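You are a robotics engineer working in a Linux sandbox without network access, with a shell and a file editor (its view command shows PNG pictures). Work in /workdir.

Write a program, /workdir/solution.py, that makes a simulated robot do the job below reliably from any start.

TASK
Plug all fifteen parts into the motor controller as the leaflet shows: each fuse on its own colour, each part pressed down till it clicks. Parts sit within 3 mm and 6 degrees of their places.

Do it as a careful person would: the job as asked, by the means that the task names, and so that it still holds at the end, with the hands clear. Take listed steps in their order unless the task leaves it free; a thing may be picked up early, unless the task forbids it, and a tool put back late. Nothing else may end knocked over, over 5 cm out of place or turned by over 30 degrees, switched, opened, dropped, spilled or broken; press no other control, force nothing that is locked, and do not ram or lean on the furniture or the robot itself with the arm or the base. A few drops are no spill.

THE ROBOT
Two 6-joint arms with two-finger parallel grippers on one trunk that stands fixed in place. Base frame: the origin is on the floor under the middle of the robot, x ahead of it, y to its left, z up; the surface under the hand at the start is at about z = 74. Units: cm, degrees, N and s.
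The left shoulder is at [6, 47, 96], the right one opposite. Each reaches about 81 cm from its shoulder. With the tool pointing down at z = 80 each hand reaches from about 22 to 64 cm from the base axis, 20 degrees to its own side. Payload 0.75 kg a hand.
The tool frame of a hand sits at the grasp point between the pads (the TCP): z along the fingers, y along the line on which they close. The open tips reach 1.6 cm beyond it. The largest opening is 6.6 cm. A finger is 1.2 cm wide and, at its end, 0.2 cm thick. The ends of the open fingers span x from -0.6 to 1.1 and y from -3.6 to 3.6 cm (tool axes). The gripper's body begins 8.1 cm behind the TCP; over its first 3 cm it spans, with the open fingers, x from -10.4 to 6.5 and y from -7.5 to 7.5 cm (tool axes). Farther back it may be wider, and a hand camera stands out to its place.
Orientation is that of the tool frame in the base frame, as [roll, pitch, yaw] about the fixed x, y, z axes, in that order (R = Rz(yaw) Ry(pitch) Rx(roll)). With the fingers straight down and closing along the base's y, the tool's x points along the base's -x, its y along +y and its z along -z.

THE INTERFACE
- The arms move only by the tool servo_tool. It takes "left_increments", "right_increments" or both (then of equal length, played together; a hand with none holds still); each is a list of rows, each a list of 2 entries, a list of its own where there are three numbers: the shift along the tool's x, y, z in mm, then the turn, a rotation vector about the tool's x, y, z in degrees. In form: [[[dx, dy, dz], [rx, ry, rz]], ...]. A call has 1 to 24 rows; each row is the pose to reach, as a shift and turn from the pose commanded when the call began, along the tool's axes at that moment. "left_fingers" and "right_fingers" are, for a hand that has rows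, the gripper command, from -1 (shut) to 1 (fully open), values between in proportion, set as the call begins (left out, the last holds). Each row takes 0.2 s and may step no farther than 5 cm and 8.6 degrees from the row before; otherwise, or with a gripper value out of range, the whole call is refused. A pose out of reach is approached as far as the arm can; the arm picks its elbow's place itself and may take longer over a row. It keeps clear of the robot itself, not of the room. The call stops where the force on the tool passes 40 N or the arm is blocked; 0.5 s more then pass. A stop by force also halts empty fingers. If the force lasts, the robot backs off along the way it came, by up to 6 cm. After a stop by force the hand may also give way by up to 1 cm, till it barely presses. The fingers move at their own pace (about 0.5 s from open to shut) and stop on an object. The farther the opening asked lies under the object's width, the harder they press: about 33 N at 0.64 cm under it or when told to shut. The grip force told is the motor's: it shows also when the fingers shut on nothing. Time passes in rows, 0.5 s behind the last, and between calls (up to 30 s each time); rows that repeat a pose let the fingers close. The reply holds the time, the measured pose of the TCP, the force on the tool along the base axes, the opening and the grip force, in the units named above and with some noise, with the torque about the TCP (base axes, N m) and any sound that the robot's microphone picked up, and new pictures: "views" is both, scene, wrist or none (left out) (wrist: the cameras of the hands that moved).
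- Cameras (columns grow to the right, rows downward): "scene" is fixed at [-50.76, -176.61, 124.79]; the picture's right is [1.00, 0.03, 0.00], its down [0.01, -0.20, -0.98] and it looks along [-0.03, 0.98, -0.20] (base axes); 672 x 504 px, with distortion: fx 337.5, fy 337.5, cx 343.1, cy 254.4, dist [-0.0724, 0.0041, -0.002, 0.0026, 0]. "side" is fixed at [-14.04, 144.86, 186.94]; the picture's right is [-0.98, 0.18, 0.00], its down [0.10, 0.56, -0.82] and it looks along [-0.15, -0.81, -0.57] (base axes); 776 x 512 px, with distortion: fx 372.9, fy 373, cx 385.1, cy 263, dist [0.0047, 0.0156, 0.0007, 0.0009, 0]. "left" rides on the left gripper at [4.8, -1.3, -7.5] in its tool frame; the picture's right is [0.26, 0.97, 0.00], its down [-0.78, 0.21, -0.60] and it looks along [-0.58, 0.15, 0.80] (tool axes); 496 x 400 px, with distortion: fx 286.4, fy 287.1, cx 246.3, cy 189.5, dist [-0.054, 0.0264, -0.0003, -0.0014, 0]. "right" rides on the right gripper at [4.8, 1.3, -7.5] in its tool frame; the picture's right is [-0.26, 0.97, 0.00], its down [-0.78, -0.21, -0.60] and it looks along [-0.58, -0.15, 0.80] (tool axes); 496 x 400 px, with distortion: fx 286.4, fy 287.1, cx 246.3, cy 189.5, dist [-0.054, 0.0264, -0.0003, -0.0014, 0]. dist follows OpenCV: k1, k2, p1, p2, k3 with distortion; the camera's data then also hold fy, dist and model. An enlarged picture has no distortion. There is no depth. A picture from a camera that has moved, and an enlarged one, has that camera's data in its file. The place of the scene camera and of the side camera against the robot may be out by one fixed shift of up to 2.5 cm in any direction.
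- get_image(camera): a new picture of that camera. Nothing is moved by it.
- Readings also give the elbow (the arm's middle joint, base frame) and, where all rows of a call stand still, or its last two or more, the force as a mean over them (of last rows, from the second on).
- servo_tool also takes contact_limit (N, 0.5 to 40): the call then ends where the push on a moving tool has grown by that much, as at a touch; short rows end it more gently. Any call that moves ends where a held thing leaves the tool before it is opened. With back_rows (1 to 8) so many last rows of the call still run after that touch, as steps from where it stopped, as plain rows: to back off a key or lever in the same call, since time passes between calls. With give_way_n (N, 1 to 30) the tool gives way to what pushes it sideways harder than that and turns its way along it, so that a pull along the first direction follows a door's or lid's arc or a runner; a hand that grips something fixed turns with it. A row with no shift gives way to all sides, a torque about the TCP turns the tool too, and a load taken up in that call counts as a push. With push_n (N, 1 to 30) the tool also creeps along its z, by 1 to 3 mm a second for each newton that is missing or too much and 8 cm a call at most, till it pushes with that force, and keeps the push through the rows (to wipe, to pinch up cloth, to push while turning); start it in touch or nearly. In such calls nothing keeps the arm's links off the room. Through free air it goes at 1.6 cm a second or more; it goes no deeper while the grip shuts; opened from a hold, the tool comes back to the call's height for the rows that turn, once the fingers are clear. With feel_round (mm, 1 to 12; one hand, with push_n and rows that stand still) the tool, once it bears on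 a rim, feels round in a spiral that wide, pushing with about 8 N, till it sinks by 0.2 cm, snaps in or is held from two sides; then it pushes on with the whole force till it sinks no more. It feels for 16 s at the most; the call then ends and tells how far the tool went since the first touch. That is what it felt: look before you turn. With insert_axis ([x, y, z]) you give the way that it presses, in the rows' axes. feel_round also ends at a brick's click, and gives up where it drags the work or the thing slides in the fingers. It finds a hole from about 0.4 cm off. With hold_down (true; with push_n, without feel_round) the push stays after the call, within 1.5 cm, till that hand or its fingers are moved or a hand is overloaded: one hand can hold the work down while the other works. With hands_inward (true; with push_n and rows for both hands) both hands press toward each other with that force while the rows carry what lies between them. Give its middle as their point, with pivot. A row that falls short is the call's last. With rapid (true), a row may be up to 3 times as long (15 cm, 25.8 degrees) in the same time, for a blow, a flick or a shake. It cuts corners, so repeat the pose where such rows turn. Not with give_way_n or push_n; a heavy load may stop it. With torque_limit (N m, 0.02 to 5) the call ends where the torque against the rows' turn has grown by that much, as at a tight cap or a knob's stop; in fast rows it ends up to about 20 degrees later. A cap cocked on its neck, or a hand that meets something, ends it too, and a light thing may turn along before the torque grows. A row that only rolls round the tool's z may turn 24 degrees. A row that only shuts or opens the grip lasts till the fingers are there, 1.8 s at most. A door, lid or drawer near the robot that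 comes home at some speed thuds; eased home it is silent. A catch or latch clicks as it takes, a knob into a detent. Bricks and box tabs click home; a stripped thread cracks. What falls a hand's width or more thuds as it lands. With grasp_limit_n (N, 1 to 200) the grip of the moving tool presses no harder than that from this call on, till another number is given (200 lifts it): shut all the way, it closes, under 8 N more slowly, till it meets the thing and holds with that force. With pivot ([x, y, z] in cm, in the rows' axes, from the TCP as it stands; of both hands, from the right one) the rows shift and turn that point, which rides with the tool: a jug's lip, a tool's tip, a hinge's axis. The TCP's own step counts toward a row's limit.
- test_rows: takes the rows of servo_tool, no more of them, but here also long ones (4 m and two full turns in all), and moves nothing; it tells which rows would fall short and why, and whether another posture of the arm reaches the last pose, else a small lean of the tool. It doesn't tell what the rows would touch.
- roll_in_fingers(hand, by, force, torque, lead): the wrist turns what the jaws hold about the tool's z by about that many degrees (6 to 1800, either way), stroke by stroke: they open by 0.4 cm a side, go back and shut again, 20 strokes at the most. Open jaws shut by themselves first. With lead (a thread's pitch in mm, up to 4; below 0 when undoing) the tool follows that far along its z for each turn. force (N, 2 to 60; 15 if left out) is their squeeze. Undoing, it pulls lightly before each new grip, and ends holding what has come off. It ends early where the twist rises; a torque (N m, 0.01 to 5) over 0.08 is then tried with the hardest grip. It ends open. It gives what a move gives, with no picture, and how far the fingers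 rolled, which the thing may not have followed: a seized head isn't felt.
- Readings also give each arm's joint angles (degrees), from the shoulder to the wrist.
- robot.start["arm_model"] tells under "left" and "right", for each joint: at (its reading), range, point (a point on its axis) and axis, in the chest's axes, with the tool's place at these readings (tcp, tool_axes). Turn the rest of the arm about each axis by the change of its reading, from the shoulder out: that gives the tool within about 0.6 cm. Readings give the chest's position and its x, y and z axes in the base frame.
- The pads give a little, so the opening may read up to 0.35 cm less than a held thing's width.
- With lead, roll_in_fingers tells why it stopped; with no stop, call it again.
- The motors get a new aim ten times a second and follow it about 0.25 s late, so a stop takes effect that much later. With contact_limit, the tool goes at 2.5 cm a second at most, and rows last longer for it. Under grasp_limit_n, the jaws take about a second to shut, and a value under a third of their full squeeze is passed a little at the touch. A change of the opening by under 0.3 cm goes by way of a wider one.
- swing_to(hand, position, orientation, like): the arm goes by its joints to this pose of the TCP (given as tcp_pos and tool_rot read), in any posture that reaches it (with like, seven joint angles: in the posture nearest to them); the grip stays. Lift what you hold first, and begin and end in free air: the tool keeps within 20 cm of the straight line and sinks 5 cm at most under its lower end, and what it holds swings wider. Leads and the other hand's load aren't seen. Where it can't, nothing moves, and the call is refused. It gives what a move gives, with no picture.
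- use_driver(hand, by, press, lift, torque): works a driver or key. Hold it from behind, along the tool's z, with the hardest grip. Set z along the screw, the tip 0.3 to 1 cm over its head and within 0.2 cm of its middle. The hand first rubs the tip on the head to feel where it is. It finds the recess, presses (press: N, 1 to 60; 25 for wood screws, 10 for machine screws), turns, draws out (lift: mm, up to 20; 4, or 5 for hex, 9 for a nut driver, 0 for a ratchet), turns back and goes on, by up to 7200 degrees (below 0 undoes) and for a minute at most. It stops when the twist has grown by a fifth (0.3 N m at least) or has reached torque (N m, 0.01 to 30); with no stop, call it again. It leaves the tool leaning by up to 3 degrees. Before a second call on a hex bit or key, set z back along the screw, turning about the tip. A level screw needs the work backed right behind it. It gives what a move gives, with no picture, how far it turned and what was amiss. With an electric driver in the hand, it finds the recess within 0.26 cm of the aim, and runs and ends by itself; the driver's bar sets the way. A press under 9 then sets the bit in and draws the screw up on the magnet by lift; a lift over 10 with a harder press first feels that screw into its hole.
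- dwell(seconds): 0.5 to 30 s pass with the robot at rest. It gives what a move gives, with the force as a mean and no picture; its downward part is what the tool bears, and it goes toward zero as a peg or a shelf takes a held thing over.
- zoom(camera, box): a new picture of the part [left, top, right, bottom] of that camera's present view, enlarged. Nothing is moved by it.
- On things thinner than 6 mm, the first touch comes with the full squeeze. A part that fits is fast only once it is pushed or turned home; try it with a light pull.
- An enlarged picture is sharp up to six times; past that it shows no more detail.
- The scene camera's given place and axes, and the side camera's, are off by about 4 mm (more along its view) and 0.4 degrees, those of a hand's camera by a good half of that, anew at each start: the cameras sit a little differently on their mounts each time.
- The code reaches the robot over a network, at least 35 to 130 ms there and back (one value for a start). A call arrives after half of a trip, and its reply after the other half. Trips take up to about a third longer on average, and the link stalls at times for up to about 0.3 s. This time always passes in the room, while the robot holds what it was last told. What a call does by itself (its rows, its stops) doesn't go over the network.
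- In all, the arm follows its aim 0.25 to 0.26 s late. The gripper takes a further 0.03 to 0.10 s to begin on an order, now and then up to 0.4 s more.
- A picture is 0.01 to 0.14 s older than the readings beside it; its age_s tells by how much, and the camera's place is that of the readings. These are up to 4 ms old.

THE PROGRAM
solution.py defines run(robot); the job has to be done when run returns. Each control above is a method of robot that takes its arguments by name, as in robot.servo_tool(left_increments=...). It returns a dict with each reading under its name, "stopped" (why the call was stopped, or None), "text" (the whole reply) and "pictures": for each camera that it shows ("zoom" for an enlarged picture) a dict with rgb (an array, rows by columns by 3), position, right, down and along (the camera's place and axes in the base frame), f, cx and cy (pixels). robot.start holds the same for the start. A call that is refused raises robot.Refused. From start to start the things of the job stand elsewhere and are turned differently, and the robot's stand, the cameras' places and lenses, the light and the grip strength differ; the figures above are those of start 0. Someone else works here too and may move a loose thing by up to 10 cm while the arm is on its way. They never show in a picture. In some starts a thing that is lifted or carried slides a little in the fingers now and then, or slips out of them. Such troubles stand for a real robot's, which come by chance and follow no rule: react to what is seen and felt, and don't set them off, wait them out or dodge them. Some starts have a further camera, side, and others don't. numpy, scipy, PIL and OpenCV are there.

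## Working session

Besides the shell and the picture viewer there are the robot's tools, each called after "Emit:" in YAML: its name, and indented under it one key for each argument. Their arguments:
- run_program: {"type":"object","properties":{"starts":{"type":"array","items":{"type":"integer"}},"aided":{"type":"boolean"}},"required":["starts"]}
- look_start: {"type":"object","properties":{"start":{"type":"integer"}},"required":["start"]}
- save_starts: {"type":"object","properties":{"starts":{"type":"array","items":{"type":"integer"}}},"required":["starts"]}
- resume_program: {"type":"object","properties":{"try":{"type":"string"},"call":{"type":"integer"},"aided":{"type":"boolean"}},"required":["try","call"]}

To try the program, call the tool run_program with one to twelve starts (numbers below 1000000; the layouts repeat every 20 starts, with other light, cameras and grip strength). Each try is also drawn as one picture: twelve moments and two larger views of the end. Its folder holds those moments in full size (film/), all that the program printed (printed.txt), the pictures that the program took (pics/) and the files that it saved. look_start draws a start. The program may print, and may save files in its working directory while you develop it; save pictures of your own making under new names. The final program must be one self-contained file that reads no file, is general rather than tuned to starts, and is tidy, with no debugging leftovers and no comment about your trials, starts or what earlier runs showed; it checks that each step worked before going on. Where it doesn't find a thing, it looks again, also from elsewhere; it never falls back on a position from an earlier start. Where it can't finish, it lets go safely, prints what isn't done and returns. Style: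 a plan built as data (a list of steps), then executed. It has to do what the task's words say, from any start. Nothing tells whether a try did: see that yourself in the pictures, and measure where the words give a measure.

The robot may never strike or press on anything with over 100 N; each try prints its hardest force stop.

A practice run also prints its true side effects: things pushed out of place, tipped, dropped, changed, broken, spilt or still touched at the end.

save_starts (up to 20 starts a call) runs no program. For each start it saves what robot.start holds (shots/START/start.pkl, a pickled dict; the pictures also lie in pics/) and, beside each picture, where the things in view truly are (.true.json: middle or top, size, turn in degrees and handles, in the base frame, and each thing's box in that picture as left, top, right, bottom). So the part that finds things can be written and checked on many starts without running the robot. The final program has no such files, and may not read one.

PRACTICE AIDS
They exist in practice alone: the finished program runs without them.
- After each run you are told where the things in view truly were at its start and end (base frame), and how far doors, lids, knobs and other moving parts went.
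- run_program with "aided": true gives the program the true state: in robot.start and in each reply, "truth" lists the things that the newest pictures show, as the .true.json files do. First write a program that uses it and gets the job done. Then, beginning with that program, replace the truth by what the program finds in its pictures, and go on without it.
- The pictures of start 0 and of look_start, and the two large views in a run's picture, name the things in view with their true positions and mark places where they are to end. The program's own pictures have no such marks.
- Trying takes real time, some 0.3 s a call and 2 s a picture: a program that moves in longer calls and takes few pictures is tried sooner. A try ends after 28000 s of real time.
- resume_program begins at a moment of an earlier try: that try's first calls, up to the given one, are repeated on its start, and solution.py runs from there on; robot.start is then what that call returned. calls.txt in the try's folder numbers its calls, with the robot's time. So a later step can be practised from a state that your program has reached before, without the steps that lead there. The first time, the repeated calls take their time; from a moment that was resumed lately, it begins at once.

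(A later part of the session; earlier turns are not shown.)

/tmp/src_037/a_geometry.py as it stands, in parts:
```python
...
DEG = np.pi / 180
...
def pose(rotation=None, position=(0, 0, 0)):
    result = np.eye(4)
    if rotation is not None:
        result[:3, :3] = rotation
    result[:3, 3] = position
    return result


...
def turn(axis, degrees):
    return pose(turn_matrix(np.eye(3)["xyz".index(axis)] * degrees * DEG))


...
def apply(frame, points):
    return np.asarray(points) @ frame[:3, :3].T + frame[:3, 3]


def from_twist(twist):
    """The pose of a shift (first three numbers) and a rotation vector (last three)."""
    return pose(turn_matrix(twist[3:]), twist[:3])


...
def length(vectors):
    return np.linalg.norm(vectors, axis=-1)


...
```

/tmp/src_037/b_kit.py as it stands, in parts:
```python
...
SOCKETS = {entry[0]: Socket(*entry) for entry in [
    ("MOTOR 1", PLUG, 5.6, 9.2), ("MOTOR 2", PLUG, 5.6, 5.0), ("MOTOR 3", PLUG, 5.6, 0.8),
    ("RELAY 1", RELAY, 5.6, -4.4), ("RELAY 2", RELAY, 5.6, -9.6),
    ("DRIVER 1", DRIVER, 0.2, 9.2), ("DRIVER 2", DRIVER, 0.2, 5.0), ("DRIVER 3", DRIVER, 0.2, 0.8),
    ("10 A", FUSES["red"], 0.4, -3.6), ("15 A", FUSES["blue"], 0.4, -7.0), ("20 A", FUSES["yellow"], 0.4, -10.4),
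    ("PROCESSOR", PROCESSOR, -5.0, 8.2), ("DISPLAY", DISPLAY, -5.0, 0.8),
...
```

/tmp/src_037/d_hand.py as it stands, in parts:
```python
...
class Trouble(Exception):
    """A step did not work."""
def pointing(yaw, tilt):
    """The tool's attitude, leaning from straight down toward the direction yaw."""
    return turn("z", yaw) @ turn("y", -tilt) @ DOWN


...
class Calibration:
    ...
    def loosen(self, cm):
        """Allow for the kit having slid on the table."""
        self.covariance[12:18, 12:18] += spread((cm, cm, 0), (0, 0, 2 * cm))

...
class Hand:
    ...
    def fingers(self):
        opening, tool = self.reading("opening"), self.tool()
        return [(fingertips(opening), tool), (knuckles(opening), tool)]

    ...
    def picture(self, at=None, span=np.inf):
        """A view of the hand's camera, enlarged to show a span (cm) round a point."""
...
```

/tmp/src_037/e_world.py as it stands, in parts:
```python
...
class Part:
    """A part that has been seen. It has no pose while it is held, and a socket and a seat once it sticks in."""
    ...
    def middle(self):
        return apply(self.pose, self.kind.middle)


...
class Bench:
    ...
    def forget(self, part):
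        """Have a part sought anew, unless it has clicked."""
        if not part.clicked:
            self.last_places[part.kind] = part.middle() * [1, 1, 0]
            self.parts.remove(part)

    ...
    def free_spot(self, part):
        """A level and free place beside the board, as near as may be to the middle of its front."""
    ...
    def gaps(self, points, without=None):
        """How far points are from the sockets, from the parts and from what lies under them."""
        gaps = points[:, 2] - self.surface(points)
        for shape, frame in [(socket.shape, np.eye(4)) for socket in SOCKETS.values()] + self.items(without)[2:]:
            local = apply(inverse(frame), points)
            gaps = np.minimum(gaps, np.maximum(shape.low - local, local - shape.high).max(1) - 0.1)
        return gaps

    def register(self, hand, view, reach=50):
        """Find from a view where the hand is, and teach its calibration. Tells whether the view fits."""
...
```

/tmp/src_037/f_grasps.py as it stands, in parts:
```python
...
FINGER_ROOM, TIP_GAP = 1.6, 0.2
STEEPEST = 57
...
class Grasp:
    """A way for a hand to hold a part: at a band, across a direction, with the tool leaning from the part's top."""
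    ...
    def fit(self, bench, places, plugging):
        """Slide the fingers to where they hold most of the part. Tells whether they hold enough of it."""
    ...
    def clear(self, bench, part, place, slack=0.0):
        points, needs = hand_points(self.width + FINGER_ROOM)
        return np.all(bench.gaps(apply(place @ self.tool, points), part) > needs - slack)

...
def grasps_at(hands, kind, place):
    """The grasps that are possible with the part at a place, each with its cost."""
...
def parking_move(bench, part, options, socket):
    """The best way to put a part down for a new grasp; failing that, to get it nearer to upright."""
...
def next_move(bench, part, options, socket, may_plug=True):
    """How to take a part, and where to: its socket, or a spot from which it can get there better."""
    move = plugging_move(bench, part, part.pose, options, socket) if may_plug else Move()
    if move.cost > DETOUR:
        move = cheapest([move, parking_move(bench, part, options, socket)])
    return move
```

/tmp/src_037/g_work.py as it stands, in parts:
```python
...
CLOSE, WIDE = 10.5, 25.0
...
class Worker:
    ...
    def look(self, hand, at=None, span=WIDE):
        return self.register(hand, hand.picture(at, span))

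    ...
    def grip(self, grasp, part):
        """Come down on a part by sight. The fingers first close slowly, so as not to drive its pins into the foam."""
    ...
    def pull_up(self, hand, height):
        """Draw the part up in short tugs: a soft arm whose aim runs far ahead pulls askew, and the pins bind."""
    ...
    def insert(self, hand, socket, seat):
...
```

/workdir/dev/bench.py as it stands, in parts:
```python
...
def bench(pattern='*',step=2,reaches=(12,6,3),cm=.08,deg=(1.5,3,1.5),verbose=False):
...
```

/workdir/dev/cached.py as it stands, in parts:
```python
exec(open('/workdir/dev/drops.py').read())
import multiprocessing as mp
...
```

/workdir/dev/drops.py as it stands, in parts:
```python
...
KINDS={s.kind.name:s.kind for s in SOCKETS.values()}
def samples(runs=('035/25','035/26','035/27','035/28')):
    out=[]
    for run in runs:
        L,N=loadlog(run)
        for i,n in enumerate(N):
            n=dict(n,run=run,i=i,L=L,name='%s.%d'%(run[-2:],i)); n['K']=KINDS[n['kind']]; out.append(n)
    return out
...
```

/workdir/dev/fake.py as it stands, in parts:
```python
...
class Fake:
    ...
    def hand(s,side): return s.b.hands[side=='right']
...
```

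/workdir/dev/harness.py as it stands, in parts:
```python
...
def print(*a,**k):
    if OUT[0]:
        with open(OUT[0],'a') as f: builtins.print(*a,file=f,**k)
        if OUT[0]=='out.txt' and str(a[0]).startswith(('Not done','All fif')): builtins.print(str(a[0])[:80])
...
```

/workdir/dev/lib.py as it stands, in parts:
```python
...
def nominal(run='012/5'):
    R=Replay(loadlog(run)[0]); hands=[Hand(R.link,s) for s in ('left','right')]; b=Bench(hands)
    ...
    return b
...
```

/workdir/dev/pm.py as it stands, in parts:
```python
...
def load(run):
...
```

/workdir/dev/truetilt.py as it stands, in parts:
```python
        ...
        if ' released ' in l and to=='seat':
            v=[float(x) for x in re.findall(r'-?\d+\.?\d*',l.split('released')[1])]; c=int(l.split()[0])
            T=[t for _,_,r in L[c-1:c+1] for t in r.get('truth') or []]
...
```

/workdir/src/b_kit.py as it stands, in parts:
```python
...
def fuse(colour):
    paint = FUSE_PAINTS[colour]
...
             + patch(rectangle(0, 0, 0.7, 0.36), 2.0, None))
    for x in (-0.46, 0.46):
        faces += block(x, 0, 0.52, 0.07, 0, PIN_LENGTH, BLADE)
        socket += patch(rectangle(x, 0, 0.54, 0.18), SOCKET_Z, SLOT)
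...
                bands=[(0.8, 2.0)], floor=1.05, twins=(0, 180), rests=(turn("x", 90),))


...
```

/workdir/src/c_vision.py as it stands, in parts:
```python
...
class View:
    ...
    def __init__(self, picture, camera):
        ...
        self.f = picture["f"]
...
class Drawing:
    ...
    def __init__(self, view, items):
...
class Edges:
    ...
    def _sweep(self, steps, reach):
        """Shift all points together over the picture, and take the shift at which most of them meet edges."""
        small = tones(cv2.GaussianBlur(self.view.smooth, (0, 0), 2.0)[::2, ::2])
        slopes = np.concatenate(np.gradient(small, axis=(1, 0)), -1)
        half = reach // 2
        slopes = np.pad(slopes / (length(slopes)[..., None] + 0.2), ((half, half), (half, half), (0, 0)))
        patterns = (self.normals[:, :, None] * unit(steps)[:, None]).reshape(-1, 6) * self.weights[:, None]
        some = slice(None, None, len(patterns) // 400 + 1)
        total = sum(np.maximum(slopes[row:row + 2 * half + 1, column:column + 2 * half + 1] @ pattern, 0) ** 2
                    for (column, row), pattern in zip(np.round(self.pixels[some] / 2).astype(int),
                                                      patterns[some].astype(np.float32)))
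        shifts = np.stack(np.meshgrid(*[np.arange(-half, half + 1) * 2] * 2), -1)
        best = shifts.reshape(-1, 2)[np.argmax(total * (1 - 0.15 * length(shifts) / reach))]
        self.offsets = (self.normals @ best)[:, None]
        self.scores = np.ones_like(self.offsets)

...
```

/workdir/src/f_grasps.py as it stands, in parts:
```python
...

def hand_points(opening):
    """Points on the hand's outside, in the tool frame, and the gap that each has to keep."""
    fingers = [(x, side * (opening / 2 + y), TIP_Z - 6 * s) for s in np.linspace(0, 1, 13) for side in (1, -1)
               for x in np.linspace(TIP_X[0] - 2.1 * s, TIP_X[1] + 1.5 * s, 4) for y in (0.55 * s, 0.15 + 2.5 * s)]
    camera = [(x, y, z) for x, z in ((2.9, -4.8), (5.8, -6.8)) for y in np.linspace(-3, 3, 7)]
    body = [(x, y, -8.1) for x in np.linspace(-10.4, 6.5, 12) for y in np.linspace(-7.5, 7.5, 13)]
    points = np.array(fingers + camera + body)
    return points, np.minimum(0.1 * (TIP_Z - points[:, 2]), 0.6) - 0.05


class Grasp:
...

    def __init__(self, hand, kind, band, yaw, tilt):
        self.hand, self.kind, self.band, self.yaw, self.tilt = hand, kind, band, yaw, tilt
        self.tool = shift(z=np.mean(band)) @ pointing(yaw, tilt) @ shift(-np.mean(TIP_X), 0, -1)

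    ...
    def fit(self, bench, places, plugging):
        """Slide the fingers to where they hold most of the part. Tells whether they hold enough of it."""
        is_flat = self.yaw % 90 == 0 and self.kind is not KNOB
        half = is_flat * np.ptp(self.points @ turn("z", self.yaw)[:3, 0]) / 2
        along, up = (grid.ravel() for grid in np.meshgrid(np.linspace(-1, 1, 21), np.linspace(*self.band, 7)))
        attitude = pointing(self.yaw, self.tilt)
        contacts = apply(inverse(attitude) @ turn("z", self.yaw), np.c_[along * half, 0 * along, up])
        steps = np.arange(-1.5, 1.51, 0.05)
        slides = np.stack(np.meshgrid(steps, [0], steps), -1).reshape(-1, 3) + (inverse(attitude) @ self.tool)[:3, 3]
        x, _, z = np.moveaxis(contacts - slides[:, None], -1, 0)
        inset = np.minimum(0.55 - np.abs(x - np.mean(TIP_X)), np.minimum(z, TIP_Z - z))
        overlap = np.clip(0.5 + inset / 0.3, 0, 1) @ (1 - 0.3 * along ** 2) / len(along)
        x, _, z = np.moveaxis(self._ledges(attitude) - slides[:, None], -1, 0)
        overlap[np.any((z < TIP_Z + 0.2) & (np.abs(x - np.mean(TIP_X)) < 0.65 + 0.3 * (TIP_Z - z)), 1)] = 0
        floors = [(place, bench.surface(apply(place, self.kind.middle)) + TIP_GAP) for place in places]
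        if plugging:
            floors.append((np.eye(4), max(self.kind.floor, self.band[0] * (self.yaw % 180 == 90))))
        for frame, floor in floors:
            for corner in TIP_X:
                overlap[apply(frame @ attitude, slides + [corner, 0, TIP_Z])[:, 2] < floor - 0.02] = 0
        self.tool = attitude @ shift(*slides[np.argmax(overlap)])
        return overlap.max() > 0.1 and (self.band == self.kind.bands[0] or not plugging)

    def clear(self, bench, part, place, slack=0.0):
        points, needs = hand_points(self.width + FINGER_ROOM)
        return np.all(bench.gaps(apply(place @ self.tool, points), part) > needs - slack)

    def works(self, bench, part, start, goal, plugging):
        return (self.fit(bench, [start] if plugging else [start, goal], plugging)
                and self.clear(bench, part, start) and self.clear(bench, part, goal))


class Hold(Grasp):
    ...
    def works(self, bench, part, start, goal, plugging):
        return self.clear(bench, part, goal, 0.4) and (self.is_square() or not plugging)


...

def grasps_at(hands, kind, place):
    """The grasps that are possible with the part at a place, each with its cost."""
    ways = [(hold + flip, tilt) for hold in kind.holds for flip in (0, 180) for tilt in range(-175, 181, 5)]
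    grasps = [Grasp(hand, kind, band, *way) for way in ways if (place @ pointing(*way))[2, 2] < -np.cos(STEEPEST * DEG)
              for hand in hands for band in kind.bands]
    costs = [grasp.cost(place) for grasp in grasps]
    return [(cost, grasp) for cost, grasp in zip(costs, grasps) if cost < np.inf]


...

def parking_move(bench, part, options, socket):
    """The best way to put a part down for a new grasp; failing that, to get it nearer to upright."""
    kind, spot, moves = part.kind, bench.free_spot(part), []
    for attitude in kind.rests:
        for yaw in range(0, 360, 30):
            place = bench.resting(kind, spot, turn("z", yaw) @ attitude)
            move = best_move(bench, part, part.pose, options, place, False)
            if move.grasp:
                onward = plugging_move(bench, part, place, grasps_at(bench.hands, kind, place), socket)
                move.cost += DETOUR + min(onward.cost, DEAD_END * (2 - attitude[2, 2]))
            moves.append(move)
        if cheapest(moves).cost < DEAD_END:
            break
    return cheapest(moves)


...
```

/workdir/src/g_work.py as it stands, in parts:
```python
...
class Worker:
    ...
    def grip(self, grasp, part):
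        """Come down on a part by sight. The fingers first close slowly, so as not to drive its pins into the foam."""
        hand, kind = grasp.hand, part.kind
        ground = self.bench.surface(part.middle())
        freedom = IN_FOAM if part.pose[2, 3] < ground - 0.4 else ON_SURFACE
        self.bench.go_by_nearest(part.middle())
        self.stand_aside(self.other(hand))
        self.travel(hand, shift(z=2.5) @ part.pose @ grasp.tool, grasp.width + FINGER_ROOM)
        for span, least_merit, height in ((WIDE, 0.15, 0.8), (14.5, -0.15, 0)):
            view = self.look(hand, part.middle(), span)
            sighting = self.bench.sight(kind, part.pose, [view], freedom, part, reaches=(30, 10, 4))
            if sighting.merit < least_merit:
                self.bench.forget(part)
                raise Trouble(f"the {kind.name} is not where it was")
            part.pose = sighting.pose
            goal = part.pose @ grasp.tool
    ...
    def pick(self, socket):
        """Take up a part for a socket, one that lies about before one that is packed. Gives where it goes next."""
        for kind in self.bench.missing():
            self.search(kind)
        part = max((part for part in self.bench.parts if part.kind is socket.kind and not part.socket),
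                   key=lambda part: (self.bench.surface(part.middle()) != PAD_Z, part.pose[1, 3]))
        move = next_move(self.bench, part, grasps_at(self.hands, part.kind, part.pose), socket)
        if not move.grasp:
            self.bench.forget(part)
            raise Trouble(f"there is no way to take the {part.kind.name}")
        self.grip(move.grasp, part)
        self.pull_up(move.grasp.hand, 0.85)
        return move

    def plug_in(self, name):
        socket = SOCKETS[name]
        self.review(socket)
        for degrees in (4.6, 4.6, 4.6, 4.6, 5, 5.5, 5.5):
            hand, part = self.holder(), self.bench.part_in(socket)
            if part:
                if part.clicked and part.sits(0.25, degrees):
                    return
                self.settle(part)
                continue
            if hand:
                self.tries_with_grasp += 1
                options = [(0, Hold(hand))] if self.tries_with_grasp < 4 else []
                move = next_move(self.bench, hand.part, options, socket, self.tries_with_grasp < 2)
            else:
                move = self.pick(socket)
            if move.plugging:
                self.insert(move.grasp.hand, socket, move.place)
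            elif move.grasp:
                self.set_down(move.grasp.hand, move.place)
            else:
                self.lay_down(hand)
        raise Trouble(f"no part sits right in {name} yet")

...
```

```bash
cd /workdir; python3 - <<'E'
import sys; sys.path.insert(0,'/workdir/dev'); from ed import Ed
with Ed('g') as e:
    e.cut('    def register(self, hand, view):','    def look(','''    def register(self, hand, view):
        """Find from a view where the hand is. If it does not fit, the camera's whole picture is tried first."""
        if not self.bench.register(hand, view):
            hand.calibration.loosen(0.5)
            if not self.bench.register(hand, hand.picture(), 90):
                raise Trouble(f"the {hand.side} camera does not see the kit where it was")
            self.bench.register(hand, view, 12)
        return view

''')
    e.cut('            view = self.look(hand, at, span if span >= WIDE','        return views','''            view = self.look(hand, at, max(span, WIDE))
            if span < WIDE:
                view = hand.picture(at, span)
                view.foreground = self.bench.fingers()
            views.append(view)
''')
    e.rep('''                if sighting.merit > 0.25:
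                    self.bench.parts.append(Part(kind, sighting.pose))''','''                if sighting.merit > CLEARLY_SEEN:
                    self.bench.parts.append(Part(kind, sighting.pose))''')
    e.rep('            if sighting.merit > 0:\n','            if sighting.merit > FAINTLY_SEEN:\n')
    e.rep('if sighting.merit > 0.25:','if sighting.merit > CLEARLY_SEEN:')
    e.rep('sighting.merit > 0.1','sighting.merit > SEEN'); e.rep('sighting.merit < 0.1 or','sighting.merit < SEEN or')
    e.rep('((WIDE, 0.15, 0.8), (14.5, -0.15, 0))','((WIDE, SEEN, 0.8), (14.5, FAINTLY_SEEN, 0))')
    e.rep('SEARCH_PLACES =','FAINTLY_SEEN, SEEN, CLEARLY_SEEN = -0.2, 0.03, 0.12\nSEARCH_PLACES =')
E
cat > dev/t_grasp.py <<'E'
exec(open('/workdir/dev/drops.py').read())
import multiprocessing as mp,re
F=pickle.load(open('/tmp/found_close.pkl','rb')); CASES=[(n['name'],n['K'],F[n['name']][0]) for n in samples() if n['name'] not in('25.3','27.11','27.13')]
for run in ('25','26','27','28'):
    seen=set()
    for l in open('/workdir/runs/036_start%s/out.txt'%run):
        if ' find ' in l and '[' in l: last=l
        if 'no way to take' in l and l not in seen:
            seen.add(l); v=np.array([float(x) for x in re.findall(r'-?\d+\.?\d*',last.split('[')[1])]); CASES.append(('x'+run,KINDS[l.strip().split('take the ')[1]],from_twist(v*[1,1,1,DEG,DEG,DEG])))
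B=nominal(); P=list(B.parts)
def setup(i):
    name,K,p=CASES[i]; socks=list(SOCKETS.values()); s=[s for s in socks if s.kind is K]; s=s[i%len(s)]; parts=[copy(q) for q in P]
    for t in socks[:socks.index(s)+1]:
        q=max((q for q in parts if q.kind is t.kind and not q.socket),key=lambda q:q.pose[1,3]); q.socket,q.pose=t,t.seat
    q.socket,q.pose,q.strayed=None,p,True; B.parts=[r for r in parts if r is q or length(r.middle()-q.middle())>(r.kind.radius+K.radius)*.75]; return q,s
def one(i):
    q,s=setup(i); t=time.process_time(); m=next_move(B,q,grasps_at(B.hands,q.kind,q.pose),s); return m.cost,time.process_time()-t,m.grasp and (m.grasp.hand.side[0],m.grasp.yaw,m.grasp.tilt)
if sys.argv[0].endswith('t_grasp.py'):
    with mp.Pool(2) as p: R=p.map(one,range(len(CASES)),1)
    for i,((name,K,p),(c,t,g)) in enumerate(zip(CASES,R)):
        if c>100:
            q,s=setup(i); o=grasps_at(B.hands,K,p); f=[g for _,g in o if g.fit(B,[p],False)]
            print(i,name,K.name,apply(p,K.middle).round(1),'up',p[2,:3],'cost %.0f'%c,g,'options',len(o),'fit',len(f),'clear',[sum(g.clear(B,q,p,sl) for g in f).item() if f else 0 for sl in (0,.15,.3)])
    print(sum(c<100 for c,_,_ in R),'of',len(R),'cpu max %.1f'%max(r[1] for r in R))
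E
OMP_NUM_THREADS=1 python3 dev/t_grasp.py
```

```text
0 25.0 relay [-10.8  16.2   0.4] up [ 0.27 -0.94 -0.23] cost inf None options 21 fit 21 clear [19, 21, 21]
4 25.5 knob [ 7.3 13.4 -0.4] up [-0.7  -0.71 -0.02] cost inf None options 42 fit 42 clear [6, 11, 15]
6 25.7 terminal plug [-1.5 -2.4  0.6] up [-1.   -0.01  0.03] cost inf None options 47 fit 47 clear [0, 0, 8]
10 25.11 yellow fuse [  0.4 -12.5  -0.2] up [ 0.03 -0.45  0.89] cost inf None options 33 fit 33 clear [0, 0, 0]
12 25.13 driver [-1.5 18.7  0.1] up [-0.  0. -1.] cost 219 ('l', 0, 130) options 122 fit 61 clear [26, 26, 55]
14 26.1 red fuse [ 0.6 -5.3  0.2] up [ 0.03 -1.    0.08] cost inf None options 15 fit 15 clear [0, 0, 0]
19 26.6 processor [-14.7 -12.3  -1.6] up [-0.89 -0.   -0.45] cost 211 ('r', 180, -105) options 39 fit 39 clear [8, 14, 24]
20 26.7 blue fuse [  0.5 -11.5   0.2] up [ 0.02 -1.    0.06] cost inf None options 21 fit 21 clear [17, 18, 18]
21 26.8 terminal plug [  9.8 -27.4   0.2] up [-1.    0.01  0.01] cost 208 ('r', 0, 115) options 40 fit 40 clear [15, 16, 16]
28 27.0 yellow fuse [  1.3 -17.9  -0.3] up [-0.05 -1.    0.02] cost inf None options 28 fit 14 clear [14, 14, 14]
29 27.1 display [4.1 9.8 0.6] up [-0.05  0.01 -1.  ] cost inf None options 15 fit 15 clear [3, 4, 6]
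30 27.2 terminal plug [  5.9 -13.2   0.5] up [ 0.02 -0.78  0.63] cost inf None options 12 fit 12 clear [5, 6, 6]
33 27.5 knob [ 7.7 13.6 -0.2] up [-0.34 -0.3  -0.89] cost inf None options 116 fit 116 clear [0, 0, 0]
34 27.6 blue fuse [ 0.4 -8.7  0.2] up [-0.03 -1.    0.03] cost inf None options 18 fit 18 clear [11, 15, 15]
35 27.7 terminal plug [-7.1 -6.9  0.4] up [-0.91 -0.13 -0.39] cost inf None options 59 fit 59 clear [0, 0, 16]
36 27.8 driver [-2.2  9.9  0.8] up [ 0.85 -0.   -0.53] cost 211 ('l', 0, -105) options 43 fit 43 clear [21, 38, 42]
37 27.9 red fuse [ 2.9 -3.7  0.2] up [ 0.03 -1.    0.02] cost inf None options 4 fit 4 clear [0, 0, 0]
38 27.10 terminal plug [-6.6 -1.5  0.5] up [-1.    0.03 -0.04] cost inf None options 66 fit 66 clear [0, 0, 0]
39 27.12 driver [-2.   7.5  0.8] up [ 0.01  0.93 -0.37] cost inf None options 41 fit 41 clear [0, 8, 24]
42 28.2 yellow fuse [  0.7 -12.5  -0.2] up [ 0.05 -0.49  0.87] cost inf None options 32 fit 32 clear [0, 0, 0]
43 28.3 red fuse [ 0.4 -7.9  0.5] up [-0.03 -0.82 -0.57] cost inf None options 18 fit 18 clear [1, 7, 14]
49 28.9 blue fuse [  1.1 -16.5  -0.2] up [-0.  -1.   0.1] cost inf None options 26 fit 26 clear [24, 24, 24]
53 28.13 terminal plug [-9.7  3.9 -0.3] up [ 0.02 -1.   -0.02] cost inf None options 8 fit 8 clear [0, 0, 0]
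55 x25 knob [12.3  7.  -0.4] up [-0.7  -0.71  0.06] cost inf None options 0 fit 0 clear [0, 0, 0]
56 x26 yellow fuse [  1.  -13.7  -0.9] up [-0.02 -0.89  0.45] cost inf None options 22 fit 22 clear [5, 11, 15]
57 x26 display [-6.1  4.7  0.6] up [-0.06  0.01 -1.  ] cost inf None options 17 fit 17 clear [0, 0, 8]
58 x27 terminal plug [  4.4 -13.2  -0.1] up [ 0.02 -0.92 -0.4 ] cost inf None options 16 fit 16 clear [6, 8, 8]
59 x28 terminal plug [-17.7   6.1  -1.4] up [-0.   -1.   -0.01] cost inf None options 15 fit 15 clear [15, 15, 15]
60 x28 yellow fuse [  0.6 -14.2  -0.6] up [-0.02 -0.76  0.65] cost inf None options 24 fit 24 clear [0, 1, 4]
32 of 61 cpu max 17.0
```

```bash
cd /workdir; python3 - <<'E'
import sys; sys.path.insert(0,'/workdir/dev'); from ed import Ed
with Ed('f') as e:
    e.rep('''def hand_points(opening):''','''@dataclass(frozen=True)
class Leeway:
    """How a part is approached: the fingers' spare opening, how much of the usual gaps they may give up,
    and how far below the part's top they may reach."""
    room: float = FINGER_ROOM
    slack: float = 0.0
    depth: float = np.inf


ROOMY, TIGHT, CRAMPED = Leeway(), Leeway(0.9, 0.1, 1.1), Leeway(0.7, 0.25, 0.6)


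def hand_points(opening):''')
    e.rep('''    def __init__(self, hand, kind, band, yaw, tilt):
        self.hand, self.kind, self.band, self.yaw, self.tilt = hand, kind, band, yaw, tilt
''','''    def __init__(self, hand, kind, band, yaw, tilt, leeway=ROOMY):
        self.hand, self.kind, self.band, self.yaw, self.tilt, self.leeway = hand, kind, band, yaw, tilt, leeway
''')
    e.rep('''        if plugging:
            floors.append(''','''        floors.append((places[0], apply(places[0], self.kind.shape.points)[:, 2].max() - self.leeway.depth))
        if plugging:
            floors.append(''')
    e.rep('''    def clear(self, bench, part, place, slack=0.0):
        points, needs = hand_points(self.width + FINGER_ROOM)
        return np.all(bench.gaps(apply(place @ self.tool, points), part) > needs - slack)
''','''    def clear(self, bench, part, place, leeway):
        points, needs = hand_points(self.width + leeway.room)
        return np.all(bench.gaps(apply(place @ self.tool, points), part) > needs - leeway.slack)
''')
    e.rep('self.clear(bench, part, start) and self.clear(bench, part, goal))','self.clear(bench, part, start, self.leeway) and self.clear(bench, part, goal, ROOMY))')
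    e.rep('self.clear(bench, part, goal, 0.4)','self.clear(bench, part, goal, Leeway(slack=0.4))')
    e.rep('def grasps_at(hands, kind, place):','def grasps_at(hands, kind, place, leeway=ROOMY):')
    e.rep('''    grasps = [Grasp(hand, kind, band, *way) for way in ways if (place @ pointing(*way))[2, 2] < -np.cos(STEEPEST * DEG)
              for hand in hands for band in kind.bands]
''','''    ways = [way for way in ways if (place @ pointing(*way))[2, 2] < -np.cos(STEEPEST * DEG)]
    grasps = [Grasp(hand, kind, band, *way, leeway) for way in ways for hand in hands for band in kind.bands]
''')
    e.rep('''def parking_move(bench, part, options, socket):
    """The best way to put a part down for a new grasp; failing that, to get it nearer to upright."""
    kind, spot, moves = part.kind, bench.free_spot(part), []
    for attitude in kind.rests:
''','''def parking_move(bench, part, options, socket):
    """The best way to put a part down for a new grasp; failing that, to get it nearer to upright."""
    kind, spot, moves = part.kind, bench.free_spot(part), []
    as_it_lies = (pose(part.pose[:3, :3]),) if part.strayed and part.pose is not None else ()
    for attitude in kind.rests + as_it_lies:
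''')
with Ed('b') as e: e.rep('rests=(turn("x", 90),))','rests=(turn("x", 90), turn("x", -90)))')
with Ed('g') as e:
    e.cut('        move = next_move(self.bench, part, grasps_at(self.hands, part.kind, part.pose), socket)','    def plug_in','''        for leeway in (ROOMY, TIGHT, CRAMPED):
            move = next_move(self.bench, part, grasps_at(self.hands, part.kind, part.pose, leeway), socket)
            if move.grasp:
                self.grip(move.grasp, part)
                self.pull_up(move.grasp.hand, 0.85)
                return move
        self.bench.forget(part)
        raise Trouble(f"there is no way to take the {part.kind.name}")

''')
    e.rep('grasp.width + FINGER_ROOM)','grasp.width + grasp.leeway.room)')
with Ed('dev/t_grasp.py') as e:
    e.rep("m=next_move(B,q,grasps_at(B.hands,q.kind,q.pose),s); return","\n    for lw in (ROOMY,TIGHT,CRAMPED):\n        m=next_move(B,q,grasps_at(B.hands,q.kind,q.pose,lw),s)\n        if m.grasp: break\n    return")
    e.rep("o=grasps_at(B.hands,K,p)","o=grasps_at(B.hands,K,p,CRAMPED)"); e.rep("g.clear(B,q,p,sl)","g.clear(B,q,p,Leeway(.7,sl))"); e.rep("(0,.15,.3)","(.25,.35,.5)")
E
OMP_NUM_THREADS=1 python3 dev/t_grasp.py
```

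```text
0 25.0 relay [-10.8  16.2   0.4] up [ 0.27 -0.94 -0.23] cost 240 ('l', 270, -85) options 21 fit 0 clear [0, 0, 0]
4 25.5 knob [ 7.3 13.4 -0.4] up [-0.7  -0.71 -0.02] cost 215 ('l', 60, 115) options 42 fit 0 clear [0, 0, 0]
12 25.13 driver [-1.5 18.7  0.1] up [-0.  0. -1.] cost 219 ('l', 0, 130) options 122 fit 0 clear [0, 0, 0]
14 26.1 red fuse [ 0.6 -5.3  0.2] up [ 0.03 -1.    0.08] cost 213 ('r', 90, 110) options 15 fit 15 clear [2, 4, 6]
19 26.6 processor [-14.7 -12.3  -1.6] up [-0.89 -0.   -0.45] cost 211 ('r', 180, -105) options 39 fit 2 clear [2, 2, 2]
20 26.7 blue fuse [  0.5 -11.5   0.2] up [ 0.02 -1.    0.06] cost 208 ('r', 90, 115) options 21 fit 21 clear [18, 18, 18]
29 27.1 display [4.1 9.8 0.6] up [-0.05  0.01 -1.  ] cost 312 ('l', 0, -160) options 15 fit 0 clear [0, 0, 0]
30 27.2 terminal plug [  5.9 -13.2   0.5] up [ 0.02 -0.78  0.63] cost 159 ('r', 90, 90) options 12 fit 0 clear [0, 0, 0]
33 27.5 knob [ 7.7 13.6 -0.2] up [-0.34 -0.3  -0.89] cost 304 ('l', 15, -160) options 116 fit 116 clear [82, 84, 86]
34 27.6 blue fuse [ 0.4 -8.7  0.2] up [-0.03 -1.    0.03] cost 212 ('r', 270, -55) options 18 fit 18 clear [15, 15, 15]
35 27.7 terminal plug [-7.1 -6.9  0.4] up [-0.91 -0.13 -0.39] cost 210 ('r', 180, -65) options 59 fit 12 clear [12, 12, 12]
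36 27.8 driver [-2.2  9.9  0.8] up [ 0.85 -0.   -0.53] cost 211 ('l', 0, -105) options 43 fit 0 clear [0, 0, 0]
37 27.9 red fuse [ 2.9 -3.7  0.2] up [ 0.03 -1.    0.02] cost inf None options 4 fit 4 clear [0, 0, 1]
38 27.10 terminal plug [-6.6 -1.5  0.5] up [-1.    0.03 -0.04] cost 208 ('l', 0, 120) options 66 fit 16 clear [4, 16, 16]
39 27.12 driver [-2.   7.5  0.8] up [ 0.01  0.93 -0.37] cost 257 ('l', 90, -85) options 41 fit 20 clear [17, 17, 18]
43 28.3 red fuse [ 0.4 -7.9  0.5] up [-0.03 -0.82 -0.57] cost 218 ('r', 270, -70) options 18 fit 18 clear [15, 15, 15]
49 28.9 blue fuse [  1.1 -16.5  -0.2] up [-0.  -1.   0.1] cost 204 ('r', 90, 110) options 26 fit 26 clear [24, 24, 24]
53 28.13 terminal plug [-9.7  3.9 -0.3] up [ 0.02 -1.   -0.02] cost 216 ('l', 270, -65) options 8 fit 6 clear [6, 6, 6]
55 x25 knob [12.3  7.  -0.4] up [-0.7  -0.71  0.06] cost inf None options 0 fit 0 clear [0, 0, 0]
57 x26 display [-6.1  4.7  0.6] up [-0.06  0.01 -1.  ] cost inf None options 17 fit 0 clear [0, 0, 0]
58 x27 terminal plug [  4.4 -13.2  -0.1] up [ 0.02 -0.92 -0.4 ] cost 258 ('r', 90, 150) options 16 fit 0 clear [0, 0, 0]
59 x28 terminal plug [-17.7   6.1  -1.4] up [-0.   -1.   -0.01] cost 215 ('l', 270, -70) options 15 fit 15 clear [15, 15, 15]
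39 of 61 cpu max 29.0
```

```bash
cd /workdir && wc -l src/*.py && cat src/a_geometry.py src/b_kit.py
```

```text
  145 src/a_geometry.py
  191 src/b_kit.py
  281 src/c_vision.py
  303 src/d_hand.py
  311 src/e_world.py
  177 src/f_grasps.py
  463 src/g_work.py
   45 src/h_plan.py
 1916 total
from copy import copy, deepcopy
from dataclasses import dataclass

import cv2
import numpy as np
from scipy.spatial.transform import Rotation

# ---------------------------------------------------------------------------
# Poses (4 x 4 matrices, cm)
# ---------------------------------------------------------------------------

DEG = np.pi / 180
UP = np.array([0.0, 0.0, 1.0])


def pose(rotation=None, position=(0, 0, 0)):
    result = np.eye(4)
    if rotation is not None:
        result[:3, :3] = rotation
    result[:3, 3] = position
    return result


def shift(x=0.0, y=0.0, z=0.0):
    return pose(None, (x, y, z))


def turn_matrix(vector):
    return cv2.Rodrigues(np.asarray(vector, float))[0]


def turn_vector(matrix):
    return Rotation.from_matrix(matrix[:3, :3]).as_rotvec()


def turn(axis, degrees):
    return pose(turn_matrix(np.eye(3)["xyz".index(axis)] * degrees * DEG))


def inverse(frame):
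    return pose(frame[:3, :3].T, -frame[:3, :3].T @ frame[:3, 3])


def apply(frame, points):
    return np.asarray(points) @ frame[:3, :3].T + frame[:3, 3]


def from_twist(twist):
    """The pose of a shift (first three numbers) and a rotation vector (last three)."""
    return pose(turn_matrix(twist[3:]), twist[:3])


def to_twist(frame):
    return np.r_[frame[:3, 3], turn_vector(frame)]


def difference(goal, now):
    """Shift and rotation vector that lead from one pose to another, in the outer axes."""
    return np.r_[goal[:3, 3] - now[:3, 3], turn_vector(goal @ inverse(now))]


def moved(frame, twist):
    """A pose shifted, and turned about its own origin, in the outer axes."""
    return pose(turn_matrix(twist[3:]) @ frame[:3, :3], frame[:3, 3] + twist[:3])


def spread(cm, degrees):
    """The covariance of a twist with these standard deviations."""
    return np.diag(np.r_[np.broadcast_to(cm, 3), np.broadcast_to(degrees, 3) * DEG] ** 2)


def length(vectors):
    return np.linalg.norm(vectors, axis=-1)


def unit(vectors):
    return vectors / length(vectors)[..., None]


def heading(frame):
    return np.arctan2(frame[1, 0] - frame[0, 1], frame[0, 0] + frame[1, 1]) / DEG


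# ---------------------------------------------------------------------------
# Shapes: lists of flat, convex faces. A face's paint is a pair of colours:
# how it looks when it faces sideways, and how when it faces up.
# ---------------------------------------------------------------------------

def rectangle(x, y, size_x, size_y):
    return np.array([[1, 1], [-1, 1], [-1, -1], [1, -1]]) * [size_x / 2, size_y / 2] + [x, y]


def circle(x, y, diameter, corners=16):
    angles = np.arange(corners) * 2 * np.pi / corners
    return np.c_[np.cos(angles), np.sin(angles)] * diameter / 2 + [x, y]


def level(outline, z):
    return np.c_[outline, np.full(len(outline), z)]


def plain(colour):
    return colour, colour


def patch(outline, z, paint):
    """A mark that lies on a level face."""
    return [(level(outline, z + 0.002), paint)]


def solid(foot, top, paint, end_paint=None):
    sides = [(np.array([foot[i - 1], foot[i], top[i], top[i - 1]]), paint) for i in range(len(foot))]
    return sides + [(top, end_paint or paint), (foot[::-1], end_paint or paint)]


def prism(outline, low, high, paint):
    return solid(level(outline, low), level(outline, high), paint)


def block(x, y, size_x, size_y, low, high, paint):
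    return prism(rectangle(x, y, size_x, size_y), low, high, paint)


class Shape:
    """Faces as arrays. A face whose paint is None only hides what lies behind it."""

    def __init__(self, faces):
        corners = [corners for corners, _ in faces]
        sizes = [len(c) for c in corners]
        self.paints = np.array([paint or plain((np.nan,) * 3) for _, paint in faces], float)
        self.points = np.vstack(corners)
        self.low, self.high = self.points.min(0), self.points.max(0)
        self.first = np.r_[0, np.cumsum(sizes)]
        self.face_of = np.repeat(np.arange(len(faces)), sizes)
        self.next = np.concatenate([np.roll(np.arange(n), -1) + at for n, at in zip(sizes, self.first)])
        a, b, c = (self.points[self.first[:-1] + i] for i in range(3))
        self.normals = unit(np.cross(b - a, c - b))

    def upness(self, frame):
        """How far each face is turned up in a pose, from 0 to 1."""
        return np.maximum(self.normals @ frame[2, :3], 0)

    def colours(self, frame):
        side, top = self.paints[:, 0], self.paints[:, 1]
        return side + (top - side) * self.upness(frame)[:, None]


# ---------------------------------------------------------------------------
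# What the kit and the fingers look like.
# The board's frame: origin in the middle of its face, x toward the motor sockets, z up.
# A part's frame: origin at its foot, axes as the board's once it is plugged in.
# ---------------------------------------------------------------------------

BOARD_GREEN = (40, 70, 42), (54, 94, 56)
WOOD = plain((190, 148, 95))
MAT_BLUE = WOOD[0], (130, 146, 150)
PAD_PINK = (118, 72, 71), (217, 141, 132)
BLACK = (17, 16, 14), (43, 39, 34)
SLOT = plain((10, 9, 8))
SOCKET_RED = (70, 12, 8), (184, 42, 33)
SOCKET_GREEN = (36, 77, 30), (100, 176, 84)
PLUG_GREEN = (45, 82, 33), (76, 133, 62)
ORANGE = (145, 71, 19), (224, 128, 37)
PURPLE = (48, 22, 50), (66, 36, 68)
NAVY = (18, 28, 55), (39, 62, 110)
DARK_RED = (88, 26, 20), (135, 34, 26)
METAL = (92, 76, 76), (128, 120, 104)
FIN = (78, 72, 63), (130, 114, 102)
WHITE = (125, 113, 92), (190, 185, 158)
FUSE_PAINTS = {"red": ((92, 17, 11), (172, 44, 33)), "blue": ((26, 50, 82), (52, 94, 143)),
               "yellow": ((128, 86, 13), (201, 161, 23))}
GOLD = (85, 70, 20), (190, 145, 55)
BLADE = (48, 60, 44), (128, 120, 104)
GREY = 78, 84, 84
PRINT = plain((140, 155, 130))
FINGER = plain((30, 26, 21))

BOARD_SIZE = 16.4, 24.4
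PADS = [(1.02, y, 21.0, 14.9) for y in (22.04, -22.04)]
MAT = 1.0, 0, 30.0, 60.0
TABLE_Z, MAT_Z, PAD_Z, SOCKET_Z = -2.42, -1.42, -0.42, 0.86
PIN_LENGTH, PIN_PITCH = 0.8, 0.254


def slotted(x, y, size_x, size_y, paint=BLACK, slot=SLOT, wall=0.21):
    return (block(x, y, size_x, size_y, 0, SOCKET_Z, paint)
            + patch(rectangle(x, y, size_x - 2 * wall, size_y - 2 * wall), SOCKET_Z, slot))


def printed_frame(size_x, size_y, line=0.08):
    return [face for side in (1, -1) for outline in (rectangle(side * size_x / 2, 0, line, size_y + line),
                                                     rectangle(0, side * size_y / 2, size_x - line, line))
            for face in patch(outline, 0, PRINT)]


def header(x, count, paint=BLACK):
    """A row of pins under a module."""
    faces = block(x, 0, 0.25, count * PIN_PITCH, PIN_LENGTH, 1.04, paint)
    for y in (np.arange(count) - (count - 1) / 2) * PIN_PITCH:
        faces += block(x, y, 0.07, 0.07, 0, PIN_LENGTH, GOLD)[:4]
    return faces


def heat_sink():
    faces, outline = block(0, 0, 1.06, 1.2, 1.2, 1.45, METAL), rectangle(0, 1.845, 1.06, 0.79)[::-1]
    for y in np.arange(-2, 3) * 0.27:
        faces += solid(np.insert(outline, 1, y - 0.06, 1), np.insert(outline, 1, y + 0.06, 1), plain(FIN[1]), FIN)
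    return faces


@dataclass(eq=False)
class Kind:
    """A kind of part.

    bands: the ranges of height at which the fingers can hold it, the first being for plugging it in;
    floor: how low on it the fingertips may be as it goes home; holds: the directions, in degrees from its y, across
    which it can be held; twins: the turns that leave it looking the same; depth: how far it goes
    into its socket; rests: the attitudes in which it can be put down.
    """
    name: str
    paint: tuple
    faces: list
    socket: list
    bands: list
    floor: float
    holds: tuple = (0, 90)
    twins: tuple = (0,)
    depth: float = PIN_LENGTH
    seat_z: float = SOCKET_Z - PIN_LENGTH
    in_foam: float = 0.75
    rests: tuple = (np.eye(4), turn("y", 90), turn("y", -90))

    def __post_init__(self):
        self.shape = Shape(self.faces)
        self.middle = np.array([0, 0, (self.bands[-1][0] + self.shape.high[2]) / 2])
        self.radius = length(self.shape.points - self.middle).max()


def fuse(colour):
    paint = FUSE_PAINTS[colour]
    socket = patch(rectangle(0, 0, 2.24, 1.82), 0, paint) + block(0, 0, 1.82, 0.53, 0, SOCKET_Z, BLACK)
    faces = (block(0, 0, 1.8, 0.44, 0.8, 1.8, paint) + block(0, 0, 1.9, 0.52, 1.8, 2.0, paint)
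             + patch(rectangle(0, 0, 0.7, 0.36), 2.0, None))
    for x in (-0.46, 0.46):
        faces += block(x, 0, 0.52, 0.07, 0, PIN_LENGTH, BLADE)
        socket += patch(rectangle(x, 0, 0.54, 0.18), SOCKET_Z, SLOT)
    return Kind(colour + " fuse", paint, faces, socket,
                bands=[(0.8, 2.0)], floor=1.05, twins=(0, 180), rests=(turn("x", 90), turn("x", -90)))


PLUG = Kind("terminal plug", PLUG_GREEN,
            block(0, 0, 1.19, 2.07, 0.8, 2.4, PLUG_GREEN) + block(0, 0, 0.58, 1.55, 0, 0.8, PLUG_GREEN)
            + [face for y in (-0.75, -0.25, 0.25, 0.75) for face in patch(circle(0, y, 0.38, 6), 2.43, WHITE)],
            slotted(0, 0, 1.08, 2.08, SOCKET_GREEN, plain((26, 66, 21)), 0.23) + printed_frame(2.38, 2.48),
            bands=[(0.8, 2.4)], floor=1.1, holds=(0, 90, 30, -30), twins=(0, 180))
RELAY = Kind("relay", ORANGE,
             block(0, 0, 2.0, 2.68, 0.8, 1.22, BLACK) + block(0, 0, 2.0, 2.63, 1.22, 4.16, ORANGE)
             + block(0, 0.65, 1.4, 0.1, 0, 0.8, BLADE) + block(0, -0.65, 1.4, 0.1, 0, 0.8, BLADE),
             slotted(0, 0.65, 1.89, 0.61) + slotted(0, -0.65, 1.89, 0.61) + printed_frame(2.47, 3.07),
             bands=[(1.2, 3.6)], floor=2.0, twins=(0, 180))
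DRIVER = Kind("driver", PURPLE,
              header(0.635, 8, SOCKET_RED) + header(-0.635, 6) + block(0, 0, 1.53, 2.08, 1.04, 1.2, PURPLE)
              + patch(rectangle(0.66, 0, 0.2, 2.06), 1.2, plain(DARK_RED[0])) + heat_sink(),
              slotted(0.635, 0, 0.62, 2.33, SOCKET_RED, plain(SOCKET_RED[0])) + slotted(-0.635, 0, 0.62, 1.82)
              + printed_frame(2.39, 2.47),
              bands=[(1.3, 2.24), (1.04, 1.2)], floor=1.5)
PROCESSOR = Kind("processor", NAVY,
                 header(0.89, 16) + header(-0.89, 12) + block(0, 0, 2.18, 4.74, 1.04, 1.22, NAVY)
                 + block(0, -0.7, 1.57, 2.56, 1.22, 1.78, METAL) + block(0, 2.09, 0.81, 0.8, 1.22, 1.49, METAL)
                 + patch(rectangle(0, 1.13, 0.53, 0.53), 1.27, BLACK),
                 slotted(0.89, 0, 0.62, 4.35) + slotted(-0.89, 0, 0.62, 3.34) + printed_frame(2.55, 5.29),
                 bands=[(1.04, 1.22)], floor=0.55)
DISPLAY = Kind("display", DARK_RED,
               header(1.02, 10) + header(-1.02, 6) + block(0, 0, 2.56, 4.59, 1.04, 1.22, DARK_RED)
               + block(0.33, 0, 1.92, 4.2, 1.22, 1.97, WHITE) + patch(rectangle(0.33, 0, 1.68, 3.98), 1.97, BLACK),
               slotted(1.02, 0, 0.62, 2.83) + slotted(-1.02, 0, 0.62, 1.82) + printed_frame(2.96, 4.97),
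               bands=[(1.04, 1.22)], floor=0.55)
KNOB = Kind("knob", BLACK,
            prism(circle(0, 0, 1.96), 0, 1.62, BLACK) + patch(circle(0, 0, 1.52), 1.62, WHITE),
            block(0, 0, 1.4, 1.4, 0, SOCKET_Z, (BOARD_GREEN[1], WHITE[1])) + prism(circle(0, 0, 0.6, 12), SOCKET_Z, 1.9, WHITE),
            bands=[(0, 1.6)], floor=0.3, holds=tuple(range(0, 180, 15)), twins=tuple(range(0, 360, 15)),
            depth=1.0, seat_z=0.92, in_foam=0)
FUSES = {colour: fuse(colour) for colour in FUSE_PAINTS}


@dataclass(eq=False)
class Socket:
    name: str
    kind: Kind
    x: float
    y: float

    def __post_init__(self):
        self.faces = [(corners + [self.x, self.y, 0], colour) for corners, colour in self.kind.socket]
        self.shape = Shape([face for face in self.faces if face[0][:, 2].max() > 0.1])
        self.seat = shift(self.x, self.y, self.kind.seat_z)


# The board as the leaflet draws it: each socket's name, what goes there, and its place.
SOCKETS = {entry[0]: Socket(*entry) for entry in [
    ("MOTOR 1", PLUG, 5.6, 9.2), ("MOTOR 2", PLUG, 5.6, 5.0), ("MOTOR 3", PLUG, 5.6, 0.8),
    ("RELAY 1", RELAY, 5.6, -4.4), ("RELAY 2", RELAY, 5.6, -9.6),
    ("DRIVER 1", DRIVER, 0.2, 9.2), ("DRIVER 2", DRIVER, 0.2, 5.0), ("DRIVER 3", DRIVER, 0.2, 0.8),
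    ("10 A", FUSES["red"], 0.4, -3.6), ("15 A", FUSES["blue"], 0.4, -7.0), ("20 A", FUSES["yellow"], 0.4, -10.4),
    ("PROCESSOR", PROCESSOR, -5.0, 8.2), ("DISPLAY", DISPLAY, -5.0, 0.8),
    ("SPEED", KNOB, -5.0, -5.0), ("TORQUE", KNOB, -5.0, -9.8),
]}

BOARD = Shape(block(0, 0, *BOARD_SIZE, -0.16, 0, BOARD_GREEN)
              + block(0, 0, 17.0, 25.0, MAT_Z, -0.6, None)
              + [face for corner in rectangle(0, 0, 15.2, 23.2) for face in patch(circle(*corner, 0.54, 8), 0.08, WHITE)]
              + [face for socket in SOCKETS.values() for face in socket.faces])
TRAY = Shape(block(*MAT, TABLE_Z, MAT_Z, MAT_BLUE) + patch(rectangle(-2, 0, 44, 62), TABLE_Z, WOOD)
             + [face for pad in PADS for face in block(*pad, MAT_Z, PAD_Z, PAD_PINK)]
             + patch(rectangle(1, 14, 21, 1.2), MAT_Z, None) + patch(rectangle(1, -14, 21, 1.2), MAT_Z, None))
BACKDROP = Shape(patch(rectangle(0, 0, 400, 400)[::-1], 60, plain((150, 150, 150))))


def fingertips(opening):
    """The wedge-shaped ends of both fingers, in the tool frame."""
    faces = []
    for side in (1, -1):
        root, tip = (level(rectangle(x, side * (opening / 2 + y), size_x, size_y), z)
                     for x, y, size_x, size_y, z in ((-0.02, 1.57, 4.32, 2.05, -4.4), (0.39, 0.04, 1.0, 0.12, 1.6)))
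        faces += solid(root, tip, FINGER)
    return Shape(faces)


def knuckles(opening):
    """The rest of the fingers, as far as the hand's camera sees it."""
    outline = np.array([(-1.6, -4.3), (1.7, -3.5), (2.5, -4.0), (2.9, -4.8), (2.6, -5.7), (1.2, -7.2), (-1.7, -9)])
    faces = []
    for side in (1, -1):
        low, high = sorted(side * (opening / 2 + y) for y in (0.4, 2.6))
        faces += solid(np.insert(outline, 1, low, 1), np.insert(outline, 1, high, 1), None)
    return Shape(faces)
```

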